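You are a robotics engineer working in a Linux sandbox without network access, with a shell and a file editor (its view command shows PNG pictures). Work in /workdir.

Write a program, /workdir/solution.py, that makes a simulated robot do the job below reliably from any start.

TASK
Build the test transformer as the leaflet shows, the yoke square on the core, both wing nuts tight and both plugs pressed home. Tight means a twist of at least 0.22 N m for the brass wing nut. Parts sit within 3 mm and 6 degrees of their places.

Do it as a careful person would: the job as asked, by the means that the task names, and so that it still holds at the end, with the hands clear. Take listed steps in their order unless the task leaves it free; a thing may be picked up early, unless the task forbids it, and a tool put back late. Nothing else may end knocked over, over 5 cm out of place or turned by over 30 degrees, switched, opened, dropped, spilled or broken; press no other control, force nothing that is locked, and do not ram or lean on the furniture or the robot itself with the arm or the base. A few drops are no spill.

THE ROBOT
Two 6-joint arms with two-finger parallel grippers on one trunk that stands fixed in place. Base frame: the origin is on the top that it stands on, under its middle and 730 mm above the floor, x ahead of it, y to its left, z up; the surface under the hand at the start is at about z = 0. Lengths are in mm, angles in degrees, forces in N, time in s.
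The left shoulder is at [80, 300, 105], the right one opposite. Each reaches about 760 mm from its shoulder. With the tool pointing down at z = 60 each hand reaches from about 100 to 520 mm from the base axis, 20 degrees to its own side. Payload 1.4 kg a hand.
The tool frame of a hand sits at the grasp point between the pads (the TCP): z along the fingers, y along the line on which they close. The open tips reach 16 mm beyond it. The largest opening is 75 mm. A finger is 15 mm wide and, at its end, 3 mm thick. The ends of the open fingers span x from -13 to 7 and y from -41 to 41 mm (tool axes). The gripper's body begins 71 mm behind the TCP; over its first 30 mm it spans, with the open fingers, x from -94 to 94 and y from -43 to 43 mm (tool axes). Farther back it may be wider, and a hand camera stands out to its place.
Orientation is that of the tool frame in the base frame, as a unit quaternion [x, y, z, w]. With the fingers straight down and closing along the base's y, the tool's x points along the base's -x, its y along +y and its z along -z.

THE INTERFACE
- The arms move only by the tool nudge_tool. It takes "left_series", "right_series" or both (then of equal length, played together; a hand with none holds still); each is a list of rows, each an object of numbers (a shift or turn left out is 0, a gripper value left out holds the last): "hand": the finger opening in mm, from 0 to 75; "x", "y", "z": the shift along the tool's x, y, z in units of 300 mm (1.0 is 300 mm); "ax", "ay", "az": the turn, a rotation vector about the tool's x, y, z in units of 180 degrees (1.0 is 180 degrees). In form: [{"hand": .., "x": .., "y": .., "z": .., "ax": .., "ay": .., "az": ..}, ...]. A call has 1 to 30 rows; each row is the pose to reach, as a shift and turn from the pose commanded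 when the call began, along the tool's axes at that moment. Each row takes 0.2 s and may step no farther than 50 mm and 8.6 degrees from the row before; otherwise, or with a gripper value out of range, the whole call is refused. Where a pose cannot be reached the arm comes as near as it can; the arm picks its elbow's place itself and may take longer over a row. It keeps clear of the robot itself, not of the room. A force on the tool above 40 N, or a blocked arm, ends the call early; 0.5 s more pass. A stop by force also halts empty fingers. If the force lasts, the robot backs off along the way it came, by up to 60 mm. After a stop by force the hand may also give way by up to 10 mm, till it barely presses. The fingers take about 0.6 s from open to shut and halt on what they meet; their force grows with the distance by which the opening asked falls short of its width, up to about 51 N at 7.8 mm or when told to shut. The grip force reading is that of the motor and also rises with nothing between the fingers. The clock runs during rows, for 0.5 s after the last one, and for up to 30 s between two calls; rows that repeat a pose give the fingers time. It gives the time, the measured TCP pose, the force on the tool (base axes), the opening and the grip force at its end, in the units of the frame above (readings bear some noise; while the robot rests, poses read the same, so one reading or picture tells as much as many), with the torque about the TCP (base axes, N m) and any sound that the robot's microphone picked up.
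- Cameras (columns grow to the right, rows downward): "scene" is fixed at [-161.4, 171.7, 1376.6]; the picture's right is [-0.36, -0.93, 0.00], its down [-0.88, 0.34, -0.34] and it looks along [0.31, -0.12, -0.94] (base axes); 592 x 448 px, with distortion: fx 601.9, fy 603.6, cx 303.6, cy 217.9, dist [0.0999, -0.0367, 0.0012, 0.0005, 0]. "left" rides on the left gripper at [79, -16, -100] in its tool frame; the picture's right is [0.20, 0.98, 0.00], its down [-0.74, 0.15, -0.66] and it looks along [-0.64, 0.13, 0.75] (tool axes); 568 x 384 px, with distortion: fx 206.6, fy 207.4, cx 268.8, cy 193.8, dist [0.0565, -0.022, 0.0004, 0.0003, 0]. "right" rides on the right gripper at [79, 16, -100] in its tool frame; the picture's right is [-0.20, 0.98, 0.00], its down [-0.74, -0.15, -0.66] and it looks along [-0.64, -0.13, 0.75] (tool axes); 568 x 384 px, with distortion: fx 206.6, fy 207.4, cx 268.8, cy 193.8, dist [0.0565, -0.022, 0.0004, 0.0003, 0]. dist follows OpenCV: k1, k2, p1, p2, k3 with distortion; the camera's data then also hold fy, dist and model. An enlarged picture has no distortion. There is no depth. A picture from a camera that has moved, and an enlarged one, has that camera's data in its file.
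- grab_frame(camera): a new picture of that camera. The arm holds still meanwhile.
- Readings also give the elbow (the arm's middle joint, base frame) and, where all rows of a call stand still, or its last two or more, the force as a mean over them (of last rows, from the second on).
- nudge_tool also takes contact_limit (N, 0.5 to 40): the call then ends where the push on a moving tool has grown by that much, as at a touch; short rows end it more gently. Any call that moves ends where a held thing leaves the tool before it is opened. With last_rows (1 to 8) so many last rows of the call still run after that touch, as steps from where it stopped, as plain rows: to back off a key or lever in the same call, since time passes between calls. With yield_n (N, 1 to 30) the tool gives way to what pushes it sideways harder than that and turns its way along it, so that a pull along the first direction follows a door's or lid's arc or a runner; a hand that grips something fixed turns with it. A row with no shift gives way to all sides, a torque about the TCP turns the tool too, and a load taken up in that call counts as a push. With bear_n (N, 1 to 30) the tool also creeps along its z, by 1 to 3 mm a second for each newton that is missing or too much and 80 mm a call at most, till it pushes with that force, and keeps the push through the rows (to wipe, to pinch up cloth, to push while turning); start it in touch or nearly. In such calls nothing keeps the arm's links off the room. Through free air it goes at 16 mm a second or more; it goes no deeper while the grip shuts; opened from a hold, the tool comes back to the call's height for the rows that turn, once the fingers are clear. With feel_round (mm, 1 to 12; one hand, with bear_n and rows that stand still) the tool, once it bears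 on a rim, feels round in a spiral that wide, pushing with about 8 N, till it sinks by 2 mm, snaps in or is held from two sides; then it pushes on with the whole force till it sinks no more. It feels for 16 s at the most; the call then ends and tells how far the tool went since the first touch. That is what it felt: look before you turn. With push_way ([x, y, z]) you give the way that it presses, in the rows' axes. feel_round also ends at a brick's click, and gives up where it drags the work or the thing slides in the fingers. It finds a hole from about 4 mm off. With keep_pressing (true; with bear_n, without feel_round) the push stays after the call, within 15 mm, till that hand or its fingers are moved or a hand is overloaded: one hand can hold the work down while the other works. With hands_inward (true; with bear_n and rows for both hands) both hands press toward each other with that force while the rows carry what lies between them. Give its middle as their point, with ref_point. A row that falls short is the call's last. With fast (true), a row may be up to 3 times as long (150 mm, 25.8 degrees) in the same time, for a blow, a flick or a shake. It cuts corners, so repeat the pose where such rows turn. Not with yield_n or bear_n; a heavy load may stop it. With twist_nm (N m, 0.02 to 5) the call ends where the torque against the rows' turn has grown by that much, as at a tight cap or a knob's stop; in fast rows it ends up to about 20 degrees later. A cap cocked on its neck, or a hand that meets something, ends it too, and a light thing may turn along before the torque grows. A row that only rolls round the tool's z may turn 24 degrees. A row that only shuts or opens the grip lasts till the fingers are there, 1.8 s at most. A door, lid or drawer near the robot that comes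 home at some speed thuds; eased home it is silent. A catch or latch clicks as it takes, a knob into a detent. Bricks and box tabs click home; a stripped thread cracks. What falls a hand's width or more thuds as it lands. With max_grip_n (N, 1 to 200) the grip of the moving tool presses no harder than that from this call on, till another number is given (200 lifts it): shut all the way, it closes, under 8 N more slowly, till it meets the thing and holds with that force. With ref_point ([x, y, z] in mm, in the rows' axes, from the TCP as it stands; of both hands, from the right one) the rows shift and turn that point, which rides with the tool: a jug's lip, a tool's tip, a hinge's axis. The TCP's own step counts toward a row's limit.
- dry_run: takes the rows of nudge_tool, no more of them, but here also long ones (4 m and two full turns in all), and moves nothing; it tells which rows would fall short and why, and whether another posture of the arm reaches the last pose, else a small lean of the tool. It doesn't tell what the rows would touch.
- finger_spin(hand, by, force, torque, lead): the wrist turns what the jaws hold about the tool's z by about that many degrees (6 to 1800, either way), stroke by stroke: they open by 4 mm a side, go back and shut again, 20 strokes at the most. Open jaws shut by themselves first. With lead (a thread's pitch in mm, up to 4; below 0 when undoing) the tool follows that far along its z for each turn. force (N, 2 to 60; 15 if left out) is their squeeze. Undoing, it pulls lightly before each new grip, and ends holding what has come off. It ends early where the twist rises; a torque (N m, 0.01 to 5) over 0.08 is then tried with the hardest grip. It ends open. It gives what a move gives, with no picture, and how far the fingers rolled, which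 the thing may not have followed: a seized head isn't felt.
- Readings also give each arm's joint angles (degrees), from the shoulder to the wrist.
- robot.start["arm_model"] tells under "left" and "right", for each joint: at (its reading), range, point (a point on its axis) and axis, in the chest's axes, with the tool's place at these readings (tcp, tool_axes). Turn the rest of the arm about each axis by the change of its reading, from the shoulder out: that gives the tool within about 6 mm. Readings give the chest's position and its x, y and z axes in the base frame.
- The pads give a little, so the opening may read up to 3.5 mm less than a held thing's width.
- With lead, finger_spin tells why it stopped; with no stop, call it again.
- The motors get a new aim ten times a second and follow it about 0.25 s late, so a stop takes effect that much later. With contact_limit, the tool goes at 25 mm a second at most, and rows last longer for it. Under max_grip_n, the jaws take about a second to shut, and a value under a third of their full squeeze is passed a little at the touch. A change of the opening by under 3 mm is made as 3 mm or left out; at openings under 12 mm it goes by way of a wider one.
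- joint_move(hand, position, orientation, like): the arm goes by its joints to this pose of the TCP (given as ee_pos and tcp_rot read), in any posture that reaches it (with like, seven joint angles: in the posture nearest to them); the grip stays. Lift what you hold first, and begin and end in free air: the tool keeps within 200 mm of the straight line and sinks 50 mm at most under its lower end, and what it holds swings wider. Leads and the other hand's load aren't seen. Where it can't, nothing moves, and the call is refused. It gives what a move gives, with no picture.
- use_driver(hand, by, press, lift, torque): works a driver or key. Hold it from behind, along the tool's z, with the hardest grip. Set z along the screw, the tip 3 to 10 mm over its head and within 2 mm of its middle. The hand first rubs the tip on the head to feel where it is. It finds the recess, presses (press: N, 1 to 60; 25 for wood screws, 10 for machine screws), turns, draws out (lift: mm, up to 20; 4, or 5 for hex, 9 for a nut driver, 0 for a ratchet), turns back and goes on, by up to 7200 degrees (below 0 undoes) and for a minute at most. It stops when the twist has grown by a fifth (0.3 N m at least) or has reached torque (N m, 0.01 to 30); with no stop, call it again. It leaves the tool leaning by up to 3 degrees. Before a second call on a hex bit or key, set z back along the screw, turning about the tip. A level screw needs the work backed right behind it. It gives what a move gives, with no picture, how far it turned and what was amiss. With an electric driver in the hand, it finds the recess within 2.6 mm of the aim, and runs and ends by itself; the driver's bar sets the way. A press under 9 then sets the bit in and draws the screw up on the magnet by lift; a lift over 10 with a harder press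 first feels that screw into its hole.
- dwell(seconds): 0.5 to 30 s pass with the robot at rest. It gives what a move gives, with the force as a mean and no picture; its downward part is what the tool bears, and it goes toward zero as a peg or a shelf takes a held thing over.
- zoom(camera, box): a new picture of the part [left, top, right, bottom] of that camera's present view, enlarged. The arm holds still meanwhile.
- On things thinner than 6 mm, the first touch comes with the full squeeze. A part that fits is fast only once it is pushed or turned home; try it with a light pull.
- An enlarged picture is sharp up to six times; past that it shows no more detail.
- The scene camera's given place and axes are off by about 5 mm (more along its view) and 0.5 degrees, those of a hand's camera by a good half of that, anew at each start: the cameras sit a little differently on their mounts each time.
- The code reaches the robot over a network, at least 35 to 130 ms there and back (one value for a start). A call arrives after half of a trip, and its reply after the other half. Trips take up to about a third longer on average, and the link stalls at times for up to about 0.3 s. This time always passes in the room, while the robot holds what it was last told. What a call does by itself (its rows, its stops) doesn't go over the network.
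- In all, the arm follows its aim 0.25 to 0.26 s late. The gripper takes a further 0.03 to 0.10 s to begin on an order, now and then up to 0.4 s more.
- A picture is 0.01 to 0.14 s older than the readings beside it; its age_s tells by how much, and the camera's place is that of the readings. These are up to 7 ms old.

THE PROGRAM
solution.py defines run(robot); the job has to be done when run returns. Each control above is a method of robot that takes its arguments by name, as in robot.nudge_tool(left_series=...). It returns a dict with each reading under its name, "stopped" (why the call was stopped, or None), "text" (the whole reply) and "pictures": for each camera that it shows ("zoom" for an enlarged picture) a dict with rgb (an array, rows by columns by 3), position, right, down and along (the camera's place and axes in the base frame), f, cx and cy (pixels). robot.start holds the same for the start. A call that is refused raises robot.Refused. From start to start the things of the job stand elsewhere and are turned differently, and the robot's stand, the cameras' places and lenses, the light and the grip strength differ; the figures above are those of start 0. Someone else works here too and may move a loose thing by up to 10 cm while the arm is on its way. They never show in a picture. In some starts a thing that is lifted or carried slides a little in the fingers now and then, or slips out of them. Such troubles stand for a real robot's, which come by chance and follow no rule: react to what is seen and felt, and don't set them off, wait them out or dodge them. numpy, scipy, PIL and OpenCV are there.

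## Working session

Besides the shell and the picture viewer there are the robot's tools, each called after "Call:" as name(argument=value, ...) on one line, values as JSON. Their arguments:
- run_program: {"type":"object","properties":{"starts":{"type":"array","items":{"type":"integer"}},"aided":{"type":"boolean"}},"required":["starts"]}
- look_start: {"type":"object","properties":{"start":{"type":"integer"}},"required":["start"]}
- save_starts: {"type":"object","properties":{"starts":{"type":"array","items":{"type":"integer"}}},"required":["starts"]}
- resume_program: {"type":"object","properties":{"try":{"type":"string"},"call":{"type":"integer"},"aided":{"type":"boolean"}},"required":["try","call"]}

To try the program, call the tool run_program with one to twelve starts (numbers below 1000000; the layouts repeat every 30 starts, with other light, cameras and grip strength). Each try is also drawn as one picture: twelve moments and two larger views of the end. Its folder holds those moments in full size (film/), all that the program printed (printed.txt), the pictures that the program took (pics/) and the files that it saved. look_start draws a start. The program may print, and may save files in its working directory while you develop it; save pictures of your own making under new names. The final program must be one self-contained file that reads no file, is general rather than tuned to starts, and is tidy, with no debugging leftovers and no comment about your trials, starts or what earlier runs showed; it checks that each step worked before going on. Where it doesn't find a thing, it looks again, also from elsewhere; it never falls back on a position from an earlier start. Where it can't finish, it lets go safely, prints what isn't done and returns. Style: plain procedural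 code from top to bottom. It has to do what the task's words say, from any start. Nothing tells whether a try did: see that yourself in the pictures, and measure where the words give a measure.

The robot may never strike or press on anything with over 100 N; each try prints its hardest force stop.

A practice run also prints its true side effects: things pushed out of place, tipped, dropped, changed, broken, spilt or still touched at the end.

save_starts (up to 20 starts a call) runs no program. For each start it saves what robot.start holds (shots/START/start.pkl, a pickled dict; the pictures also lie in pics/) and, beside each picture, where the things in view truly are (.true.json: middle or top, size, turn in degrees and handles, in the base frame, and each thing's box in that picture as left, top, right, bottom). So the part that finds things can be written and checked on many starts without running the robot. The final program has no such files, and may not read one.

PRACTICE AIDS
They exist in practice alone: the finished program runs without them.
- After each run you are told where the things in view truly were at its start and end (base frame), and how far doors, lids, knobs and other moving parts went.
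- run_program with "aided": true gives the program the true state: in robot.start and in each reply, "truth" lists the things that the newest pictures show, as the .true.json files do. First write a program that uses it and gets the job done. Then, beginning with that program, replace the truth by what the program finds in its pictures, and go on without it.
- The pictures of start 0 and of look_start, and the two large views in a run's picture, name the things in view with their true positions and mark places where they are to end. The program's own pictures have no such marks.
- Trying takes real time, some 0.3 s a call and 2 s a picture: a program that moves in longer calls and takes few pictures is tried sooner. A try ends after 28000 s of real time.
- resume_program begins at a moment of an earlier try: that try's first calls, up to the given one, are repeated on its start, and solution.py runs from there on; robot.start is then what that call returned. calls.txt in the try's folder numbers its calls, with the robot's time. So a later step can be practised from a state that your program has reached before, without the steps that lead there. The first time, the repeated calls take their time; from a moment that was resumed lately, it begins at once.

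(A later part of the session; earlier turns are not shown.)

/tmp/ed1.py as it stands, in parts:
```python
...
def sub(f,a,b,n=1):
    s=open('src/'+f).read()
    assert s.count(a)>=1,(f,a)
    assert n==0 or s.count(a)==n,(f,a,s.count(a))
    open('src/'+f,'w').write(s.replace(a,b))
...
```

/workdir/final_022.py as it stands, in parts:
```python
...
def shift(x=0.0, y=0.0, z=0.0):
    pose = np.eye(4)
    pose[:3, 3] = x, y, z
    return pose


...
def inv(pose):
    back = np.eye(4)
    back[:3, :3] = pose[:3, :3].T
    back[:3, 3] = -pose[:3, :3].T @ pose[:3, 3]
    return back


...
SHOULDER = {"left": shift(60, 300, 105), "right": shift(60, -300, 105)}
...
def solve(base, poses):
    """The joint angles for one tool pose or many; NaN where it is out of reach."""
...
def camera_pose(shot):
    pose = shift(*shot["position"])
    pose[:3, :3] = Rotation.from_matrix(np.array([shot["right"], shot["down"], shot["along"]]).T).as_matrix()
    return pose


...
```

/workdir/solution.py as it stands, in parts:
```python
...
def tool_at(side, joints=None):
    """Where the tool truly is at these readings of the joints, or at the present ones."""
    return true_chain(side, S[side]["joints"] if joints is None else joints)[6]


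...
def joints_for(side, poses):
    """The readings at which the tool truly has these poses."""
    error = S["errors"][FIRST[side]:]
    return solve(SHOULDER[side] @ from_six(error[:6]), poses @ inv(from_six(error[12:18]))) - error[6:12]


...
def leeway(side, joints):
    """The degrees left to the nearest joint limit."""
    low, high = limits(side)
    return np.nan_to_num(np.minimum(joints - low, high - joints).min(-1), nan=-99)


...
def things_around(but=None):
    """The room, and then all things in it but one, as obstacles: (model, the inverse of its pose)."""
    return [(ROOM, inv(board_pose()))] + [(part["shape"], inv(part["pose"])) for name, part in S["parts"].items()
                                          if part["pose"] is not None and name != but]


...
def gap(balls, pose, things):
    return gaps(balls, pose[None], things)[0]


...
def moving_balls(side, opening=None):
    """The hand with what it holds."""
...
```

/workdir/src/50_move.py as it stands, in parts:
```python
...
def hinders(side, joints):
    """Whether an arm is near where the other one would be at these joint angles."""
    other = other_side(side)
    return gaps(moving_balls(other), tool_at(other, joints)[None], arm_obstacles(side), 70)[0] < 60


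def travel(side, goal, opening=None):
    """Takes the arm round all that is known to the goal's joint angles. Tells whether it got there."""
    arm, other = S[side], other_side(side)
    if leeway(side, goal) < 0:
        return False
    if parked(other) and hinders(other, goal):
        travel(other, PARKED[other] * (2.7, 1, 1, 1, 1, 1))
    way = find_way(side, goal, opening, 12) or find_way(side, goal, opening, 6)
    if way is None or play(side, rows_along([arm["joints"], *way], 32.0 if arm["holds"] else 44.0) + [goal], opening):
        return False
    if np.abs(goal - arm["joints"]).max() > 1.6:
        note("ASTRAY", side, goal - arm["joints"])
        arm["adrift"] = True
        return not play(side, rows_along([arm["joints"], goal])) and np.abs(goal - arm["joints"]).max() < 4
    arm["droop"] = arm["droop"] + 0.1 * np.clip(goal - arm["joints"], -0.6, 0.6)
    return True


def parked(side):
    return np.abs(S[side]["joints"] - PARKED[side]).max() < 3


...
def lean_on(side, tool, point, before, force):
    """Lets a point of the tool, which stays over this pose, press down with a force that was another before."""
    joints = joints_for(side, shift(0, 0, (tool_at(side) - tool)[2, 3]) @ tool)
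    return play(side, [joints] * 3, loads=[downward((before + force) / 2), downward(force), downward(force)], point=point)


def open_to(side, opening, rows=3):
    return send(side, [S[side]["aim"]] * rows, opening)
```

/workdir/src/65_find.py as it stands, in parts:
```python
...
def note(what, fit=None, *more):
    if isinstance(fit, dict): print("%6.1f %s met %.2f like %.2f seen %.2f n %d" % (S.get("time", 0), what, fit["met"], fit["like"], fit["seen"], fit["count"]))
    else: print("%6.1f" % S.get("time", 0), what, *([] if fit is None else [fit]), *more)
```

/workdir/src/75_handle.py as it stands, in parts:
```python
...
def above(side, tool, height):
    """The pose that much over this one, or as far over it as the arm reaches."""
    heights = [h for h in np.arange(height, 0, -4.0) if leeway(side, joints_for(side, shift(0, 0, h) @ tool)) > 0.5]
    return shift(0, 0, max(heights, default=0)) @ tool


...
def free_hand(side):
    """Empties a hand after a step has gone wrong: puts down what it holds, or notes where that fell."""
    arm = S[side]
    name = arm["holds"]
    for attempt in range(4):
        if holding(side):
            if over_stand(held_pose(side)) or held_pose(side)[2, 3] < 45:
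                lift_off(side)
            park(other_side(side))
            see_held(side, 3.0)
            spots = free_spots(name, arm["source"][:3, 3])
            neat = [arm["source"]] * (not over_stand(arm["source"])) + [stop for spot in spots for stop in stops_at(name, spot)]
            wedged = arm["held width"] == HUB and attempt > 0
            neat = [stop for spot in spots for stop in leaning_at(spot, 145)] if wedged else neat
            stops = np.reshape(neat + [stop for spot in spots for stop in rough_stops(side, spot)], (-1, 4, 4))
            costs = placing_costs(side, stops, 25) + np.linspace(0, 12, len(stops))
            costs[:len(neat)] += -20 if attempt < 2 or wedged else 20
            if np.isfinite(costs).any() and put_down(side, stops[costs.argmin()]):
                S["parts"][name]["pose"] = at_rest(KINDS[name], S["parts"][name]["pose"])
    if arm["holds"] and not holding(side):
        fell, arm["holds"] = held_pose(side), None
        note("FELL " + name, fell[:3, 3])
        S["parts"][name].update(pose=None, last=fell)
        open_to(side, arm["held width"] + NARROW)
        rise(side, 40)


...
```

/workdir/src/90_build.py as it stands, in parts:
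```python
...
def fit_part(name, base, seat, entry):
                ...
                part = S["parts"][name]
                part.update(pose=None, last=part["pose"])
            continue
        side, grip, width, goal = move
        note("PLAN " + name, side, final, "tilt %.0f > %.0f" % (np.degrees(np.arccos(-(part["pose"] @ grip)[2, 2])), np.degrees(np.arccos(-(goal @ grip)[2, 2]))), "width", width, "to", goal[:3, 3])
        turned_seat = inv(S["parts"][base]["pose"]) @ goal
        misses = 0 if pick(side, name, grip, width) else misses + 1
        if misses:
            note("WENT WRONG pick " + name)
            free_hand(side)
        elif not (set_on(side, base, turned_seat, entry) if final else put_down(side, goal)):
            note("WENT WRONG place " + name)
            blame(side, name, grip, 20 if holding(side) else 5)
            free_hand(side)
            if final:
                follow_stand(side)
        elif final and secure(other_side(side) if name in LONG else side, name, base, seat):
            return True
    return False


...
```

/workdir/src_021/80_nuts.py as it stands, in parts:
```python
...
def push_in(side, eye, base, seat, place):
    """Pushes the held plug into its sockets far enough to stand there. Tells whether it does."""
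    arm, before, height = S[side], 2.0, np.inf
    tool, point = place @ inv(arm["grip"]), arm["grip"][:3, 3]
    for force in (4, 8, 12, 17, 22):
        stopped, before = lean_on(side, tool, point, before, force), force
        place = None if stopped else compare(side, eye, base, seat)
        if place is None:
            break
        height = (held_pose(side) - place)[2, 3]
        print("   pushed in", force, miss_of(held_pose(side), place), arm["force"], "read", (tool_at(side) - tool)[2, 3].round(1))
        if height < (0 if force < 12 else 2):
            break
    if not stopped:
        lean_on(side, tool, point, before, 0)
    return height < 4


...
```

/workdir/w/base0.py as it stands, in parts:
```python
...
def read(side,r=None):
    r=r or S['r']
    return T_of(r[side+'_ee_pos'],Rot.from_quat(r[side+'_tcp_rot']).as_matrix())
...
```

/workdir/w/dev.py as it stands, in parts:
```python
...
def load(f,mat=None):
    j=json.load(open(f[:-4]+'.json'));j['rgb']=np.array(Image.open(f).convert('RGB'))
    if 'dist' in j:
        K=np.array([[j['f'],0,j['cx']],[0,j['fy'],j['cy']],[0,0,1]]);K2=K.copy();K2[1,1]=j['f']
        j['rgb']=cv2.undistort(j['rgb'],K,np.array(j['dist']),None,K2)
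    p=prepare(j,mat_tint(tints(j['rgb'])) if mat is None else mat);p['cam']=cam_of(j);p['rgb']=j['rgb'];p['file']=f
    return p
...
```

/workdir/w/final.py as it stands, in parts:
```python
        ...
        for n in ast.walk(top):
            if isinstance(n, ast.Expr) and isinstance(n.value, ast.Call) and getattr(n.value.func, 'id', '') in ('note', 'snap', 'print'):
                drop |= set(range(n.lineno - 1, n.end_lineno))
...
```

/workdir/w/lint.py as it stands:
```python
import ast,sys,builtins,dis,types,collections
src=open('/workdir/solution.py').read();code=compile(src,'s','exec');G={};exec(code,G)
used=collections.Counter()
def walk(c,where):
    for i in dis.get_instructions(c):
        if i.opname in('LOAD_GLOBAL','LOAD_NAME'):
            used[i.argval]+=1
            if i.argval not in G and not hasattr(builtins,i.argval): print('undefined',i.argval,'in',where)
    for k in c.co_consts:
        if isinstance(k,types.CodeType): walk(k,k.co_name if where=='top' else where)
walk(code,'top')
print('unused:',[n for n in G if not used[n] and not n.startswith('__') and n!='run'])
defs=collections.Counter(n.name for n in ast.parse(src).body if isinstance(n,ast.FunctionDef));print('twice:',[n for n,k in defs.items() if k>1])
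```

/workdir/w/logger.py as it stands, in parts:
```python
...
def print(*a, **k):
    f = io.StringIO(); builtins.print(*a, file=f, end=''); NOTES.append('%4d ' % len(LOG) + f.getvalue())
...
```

Call:
resume_program(try="023_start220", call=447, aided=true)

```text
start 220: the program ran to its end; ended at 879 s after 0 calls; force stops 0; side effects: none; picture: runs/024_start220/film.png
truly, at the start (base frame, mm): fibre spacer middle [262.0, 267.0, 14.0], turned -179.0 degrees; red coil middle [357.0, 280.0, 35.0], turned -86.0 degrees; fibre spacer middle [270.0, -75.0, 14.0], turned -90.0 degrees; blue coil middle [357.0, -92.0, 35.0], turned -110.0 degrees; insulating plate middle [280.0, 435.0, 25.0], turned -90.0 degrees; iron yoke middle [380.0, 435.0, 23.0], turned -86.0 degrees; clamp bar middle [455.0, 370.0, 26.0], turned -90.0 degrees; brass wing nut middle [268.0, -240.0, 18.0], turned 140.0 degrees; brass wing nut middle [328.0, -162.0, 18.0], turned -20.0 degrees; bridging plug middle [329.0, -215.0, 17.0], turned -133.0 degrees; lamp plug middle [467.0, -160.0, 17.0], turned 123.0 degrees; yellow measuring lead middle [462.0, -372.0, 2.0]; blue measuring lead middle [461.0, -425.0, 2.0]; transformer stand middle [345.0, 100.0, 89.0], turned -90.0 degrees; yellow test plug middle [592.0, -358.0, 7.0], turned -90.0 degrees; transformer kit board middle [365.0, 100.0, 13.0], turned -90.0 degrees
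truly, at the end (base frame, mm): fibre spacer middle [337.0, 139.0, 58.0], turned 93.0 degrees; red coil middle [330.0, 138.0, 87.0], turned -87.0 degrees; blue coil middle [335.0, 54.0, 87.0], turned -86.0 degrees; insulating plate middle [340.0, 97.0, 115.0], turned 93.0 degrees; iron yoke middle [339.0, 97.0, 133.0], turned 94.0 degrees; clamp bar middle [340.0, 98.0, 150.0], turned 93.0 degrees; brass wing nut middle [345.0, 7.0, 164.0], turned 102.0 degrees; bridging plug middle [302.0, 136.0, 117.0], turned 93.0 degrees; lamp plug middle [307.0, 51.0, 129.0], turned 94.0 degrees; transformer stand middle [340.0, 97.0, 89.0], turned -87.0 degrees; transformer kit board middle [365.0, 100.0, 13.0], turned -90.0 degrees; blue antistatic t-shirt middle [635.0, -17.0, 49.0], its own corners (two of the hem, then the upper outer ends) [[543.0, -26.0, 10.0], [645.0, 2.0, 7.0], [554.0, -146.0, 17.0], [567.0, 42.0, 6.0]], the middle of its top edge [743.0, -49.0, 10.0], 12% lying open; black measuring lead middle [461.0, 572.0, 2.0]; washing basket middle [643.0, -40.0, 60.0], turned -90.0 degrees; red measuring lead middle [461.0, 625.0, 2.0]; transformer leaflet middle [645.0, 328.0, 133.0], turned -90.0 degrees
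time: 878.6
left_ee_pos: [259.5, 439.2, 271.8]
left_tcp_rot: [-0.291, 0.92, 0.078, 0.25]
left_ft_force: [-0.4, -0.3, -0.2]
left_moment: [0.0, 0.03, 0.01]
left_grip_width: 16.8
left_finger_force: 0.0
left_joint angles: [-34.9, -15.2, 0.0, 84.8, 80.0, 90.1, 0.3]
left_elbow: [20.0, 271.9, 360.0]
right_ee_pos: [322.1, 29.9, 196.0]
right_tcp_rot: [0.762, -0.454, 0.355, -0.295]
right_ft_force: [-0.1, 1.1, -0.8]
right_moment: [0.0, 0.06, 0.09]
right_grip_width: 17.2
right_finger_force: 0.1
right_joint angles: [72.0, 12.0, 0.0, 96.8, 38.5, 136.9, -61.0]
right_elbow: [83.2, -228.9, 363.1]
right joints allow a turn about the tool's z of: [190.0, -50.0]
chest position: [0.1, -0.0, 104.9]
chest axes: [[1.0, 0.0, 0.0], [0.0, 1.0, 0.0], [0.0, 0.0, 1.0]]
stopped in row 11 (right hand): the held thing left the tool; the commanded pose is now the measured one
stopped in row 11 (right hand): the held thing left the tool; the commanded pose is now the measured one
```

```bash
cd /workdir; cp final_022.py solution.py; md5sum solution.py
```

```text
f248a8c44ea91c381a7481cbf7b090a5  solution.py
```

```bash
cd /workdir; cat > w/c220.py <<'EOF'
import sys,glob,json,numpy as np
exec(open('/workdir/final_022.py').read())
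np.set_printoptions(precision=1,suppress=True,linewidth=170)
run='023_start220'
calls=[l.split() for l in open('runs/%s/calls.txt'%run) if l.split()[3]=='zoom']
fs=sorted(glob.glob('runs/%s/pics/*_zoom.json'%run),key=lambda f:int(f.split('/')[-1].split('_')[0]))
M=shift(79,16,-100);M[:3,:3]=Rotation.from_matrix(np.array([[-.2,.98,0],[-.74,-.15,-.66],[-.64,-.13,.75]]).T).as_matrix()
for c,f in zip(calls,fs):
    if 426<=int(c[0])<=448:
        T=camera_pose(json.load(open(f)))@inv(M);q=solve(SHOULDER['right'],T)
        print(c[0],T[:3,3],'z axis',T[:3,2].round(2)*100,'joints',q)
        if c[0] in('441','446'):
            for h in(10,20,30,40,60): print('     up',h,solve(SHOULDER['right'],shift(0,0,h)@T),'  back',solve(SHOULDER['right'],T@shift(0,0,-h)))
EOF
python3 w/c220.py
```

```text
426 [ 283.7 -112.6   73.2] z axis [ 17. -37. -91.] joints [ 44.8   9.8  15.2  73.6 -22.4 109.7]
429 [303.4  51.4 149.2] z axis [ 88.   1. -47.] joints [  77.8   17.8   19.    31.1  -59.3 -112.1]
430 [303.4  51.4 149.2] z axis [ 88.   1. -47.] joints [  77.8   17.8   19.    31.1  -59.3 -112.1]
431 [303.4  51.4 149.2] z axis [ 88.   1. -47.] joints [  77.8   17.8   19.    31.1  -59.3 -112.1]
433 [304.4  52.  134.6] z axis [ 90.   1. -44.] joints [  77.9   19.6   22.    24.4  -61.2 -112.8]
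435 [301.6  51.5 131.2] z axis [ 89.   2. -45.] joints [  78.2   19.1   23.1   23.7  -60.6 -113.6]
437 [302.8  51.2 130. ] z axis [ 89.   2. -45.] joints [  78.    18.9   23.7   22.8  -60.2 -115.2]
439 [301.9  52.1 127.6] z axis [ 89.   2. -46.] joints [  78.1   19.2   23.5   23.1  -59.8 -114.6]
441 [301.8  51.4 122.4] z axis [ 89.   2. -46.] joints [  78.    19.5   24.1   22.5  -59.5 -114.7]
     up 10 [  78.    18.4   23.    24.7  -59.5 -114.7]   back [  79.4   19.    23.3   26.   -60.  -112.1]
     up 20 [  78.    17.5   21.8   26.9  -59.5 -114.7]   back [  80.8   18.6   22.4   29.6  -60.5 -109.5]
     up 30 [  78.    16.6   20.5   29.   -59.5 -114.7]   back [  82.2   18.4   21.3   33.3  -61.  -106.7]
     up 40 [  78.    15.7   19.1   31.2  -59.5 -114.7]   back [  83.7   18.2   20.1   37.2  -61.4 -103.9]
     up 60 [  78.    14.3   16.1   35.6  -59.5 -114.7]   back [ 86.6  18.2  17.5  45.1 -62.  -97.9]
446 [302.4  51.1 126. ] z axis [ 90.   2. -44.] joints [  78.1   19.4   24.7   20.6  -60.9 -115.2]
     up 10 [  78.1   18.3   23.6   22.8  -60.9 -115.2]   back [  79.5   18.9   23.9   24.3  -61.5 -112.5]
     up 20 [  78.1   17.3   22.4   25.   -60.9 -115.2]   back [  80.9   18.6   22.9   28.   -62.  -109.7]
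     up 30 [  78.1   16.4   21.1   27.2  -60.9 -115.2]   back [  82.4   18.4   21.8   31.9  -62.5 -106.8]
     up 40 [  78.1   15.6   19.8   29.4  -60.9 -115.2]   back [  83.8   18.2   20.6   35.9  -62.9 -103.8]
     up 60 [  78.1   14.1   16.8   33.8  -60.9 -115.2]   back [ 86.7  18.4  17.9  44.2 -63.5 -97.4]
448 [323.3  29.2 196.9] z axis [ 81.  12. -57.] joints [ 71.9  12.    6.5  38.6 -47.1 -60.8]
```

```bash
cd /workdir; cp -r src src_022; cat > /tmp/ed10.py <<'EOF'
exec(open('/tmp/ed1.py').read().split('# 1 match')[0])
sub('75_handle.py','''    heights = [h for h in np.arange(height, 0, -4.0) if leeway(side, joints_for(side, shift(0, 0, h) @ tool)) > 0.5]
''','''    least = np.clip(leeway(side, joints_for(side, tool)) - 0.3, -4, 0.5)  # a joint may stay as near its limit as it is
    heights = [h for h in np.arange(height, 0, -4.0) if leeway(side, joints_for(side, shift(0, 0, h) @ tool)) > least]
''')
sub('50_move.py','''    if parked(other) and hinders(other, goal):
''','''    if opening is not None and gap(moving_balls(side, opening), tool_at(side), things_around()[1:]) < 0:
        return travel(side, goal) and not open_to(side, opening)  # the fingers wait till they have room
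    if parked(other) and hinders(other, goal):
''')
sub('80_nuts.py','''        if not stopped:
            lean_on(side, tool, (5, 0, 15), last, 0)
''','''        if not (stopped or lean_on(side, tool, (5, 0, 15), last, last + 3)):  # it may snap just short of home
            lean_on(side, tool, (5, 0, 15), last, 0)
''')
sub('75_handle.py','''        note("FELL " + name, fell[:3, 3])
''','''        note("FELL " + name, fell[:3, 3])
        print(f"The {name} has slipped out of the hand.")
''')
sub('90_build.py','''            note("WENT WRONG pick " + name)
''','''            note("WENT WRONG pick " + name)
            print(f"The {name} has to be taken anew.")
''')
sub('90_build.py','''            note("WENT WRONG place " + name)
''','''            note("WENT WRONG place " + name)
            print(f"The {name} has to be placed anew.")
''')
EOF
python3 /tmp/ed10.py
python3 - <<'EOF'
s=open('/workdir/w/final.py').read()
s=s.replace("in ('note', 'snap', 'print'):","in ('note', 'snap', 'print') and not ast.unparse(n).startswith(\"print(f'The \"):")
open('/workdir/w/final.py','w').write(s)
EOF
python3 w/final.py; python3 w/lint.py; diff final_022.py solution.py; head -30 w/smoke.py
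```

```text
unused: []
twice: []
978a979,980
>     if opening is not None and gap(moving_balls(side, opening), tool_at(side), things_around()[1:]) < 0:
>         return travel(side, goal) and not open_to(side, opening)  # the fingers wait till they have room
1649c1651,1652
<     heights = [h for h in np.arange(height, 0, -4.0) if leeway(side, joints_for(side, shift(0, 0, h) @ tool)) > 0.5]
---
>     least = np.clip(leeway(side, joints_for(side, tool)) - 0.3, -4, 0.5)  # a joint may stay as near its limit as it is
>     heights = [h for h in np.arange(height, 0, -4.0) if leeway(side, joints_for(side, shift(0, 0, h) @ tool)) > least]
1822a1826
>         print(f"The {name} has slipped out of the hand.")
2224c2228
<         if not stopped:
---
>         if not (stopped or lean_on(side, tool, (5, 0, 15), last, last + 3)):  # it may snap just short of home
2307a2312
>             print(f"The {name} has to be taken anew.")
2309a2315
>             print(f"The {name} has to be placed anew.")
# control flow, reach and clearance of the whole job with a perfect arm and perfect eyes
from t8 import *
import traceback
G=vars(dev);EV=[];TRUE={};NUT={}
def fplay(side,path,opening=None,loads=None,point=None,fast=False):
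    arm=S[side]
    if leeway(side,np.array(path)).min()<-.5: EV.append('REACH@'+sys._getframe(1).f_code.co_name+'/'+sys._getframe(2).f_code.co_name);return 'out of reach'
    ops=np.broadcast_to(opening,len(path));who=sys._getframe(1).f_code.co_name
    for q,o in list(zip(path,ops)):
        if o is not None: fopen(side,o,0)
        if who in('travel',) or np.abs(q-arm['joints']).max()>.5:
            th=things_around(S.get('now'));oa=arm_obstacles(other_side(side));th=th[:1]+oa[:1]+oa[2:]+oa[1:2]+th[1:];nm=['room','forearm','hand','wrist']+[k for k,p in S['parts'].items() if p['pose'] is not None and k!=S.get('now')]
            b=hand_balls(side,round(arm['width']));T=tool_at(side,q)
            o_=other_side(side);b2=hand_balls(o_,round(S[o_]['width']));d=(norm(apply(T,b[:,:3])[:,None]-apply(tool_at(o_),b2[:,:3]))-b[:,3:]-b2[:,3]).min()
            if d<10: EV.append('HANDS@%s %.0f'%(who,d))
            if gap(b,T,th[2:3])<0 and link_gaps(side,q[None],th[2:3])[0]>0: del th[2],nm[2]
            if arm_gap(side,q,b,th)<-1 and not(arm_gap(side,q,b,th[1:])>-1 and arm_gap(side,q,b,th)>-4.5 and who in('glide','bear_down')):
                g=[min(gap(b,T,[t]),link_gaps(side,q[None],[t])[0]) for t in th];e='HIT %s@%s'%(nm[int(np.argmin(g))] if min(g)<-1 else 'trunk',who)
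                if not any(x.startswith(e) for x in EV[-3:]): EV.append(e+' %.0f'%min(g))
        arm['joints']=arm['aim']=q
    S['time']+=.5+.2*len(path);arm['twist']=.5;S['snaps']=S.get('snaps',0)+1
def fopen(side,o,rows=3):
    arm=S[side];arm['opening']=o;arm['width']=max(o,arm['held width']-.5) if arm['holds'] else (33 if o==0 and 'nut' in S.get('now','') and tool_at(side)[2,3]>150 else o)
def fpair(eye,name,pose,doubt,base):
    if 'plug' in name and not any(S[s]['holds'] for s in SIDES):
        NUT[name]=NUT.get(name,0)+1
        if NUT[name]>1: pose=S['parts'][base]['pose']@HOME
    return pose,shift(0,0,min(pose[2,3]-120,0)*(name=='yoke'))@S['parts'][base]['pose']
def fnut(side,name,near,u=4):
    p=S['parts'][name];NUT[name]=NUT.get(name,0)+1;y=90*np.sign((inv(stand_pose())@near)[1,3])
```

```bash
cd /workdir/w; head -5 t8.py; timeout 500 python3 smoke.py 10 11 2>&1 | tail -30 | cut -c1-170; cd ..; python3 w/final.py; python3 w/lint.py; md5sum solution.py
```

```text
import sys; sys.path.insert(0,'/workdir/w')
import dev
from dev import *
import types,time
KIND={'fibre spacer':'spacer','red coil':'red coil','blue coil':'blue coil','insulating plate':'plate','iron yoke':'yoke','clamp bar':'bar','brass wing nut':'nut','bridging plug':'bridging plug','lamp plug':'lamp plug'}
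10 45s sim 391 
11 91s sim 464  |yoke: l 25>25, HIT hand@glide -6 |right nut: PUSH right nut, PUSH right nut, r~ 9>61, r 20>20 |lamp plug: PUSH lamp plug, r~ 0>0, r 20>70
unused: []
twice: []
b867a5bce01681aa791b4cea4b9663ce  solution.py
```

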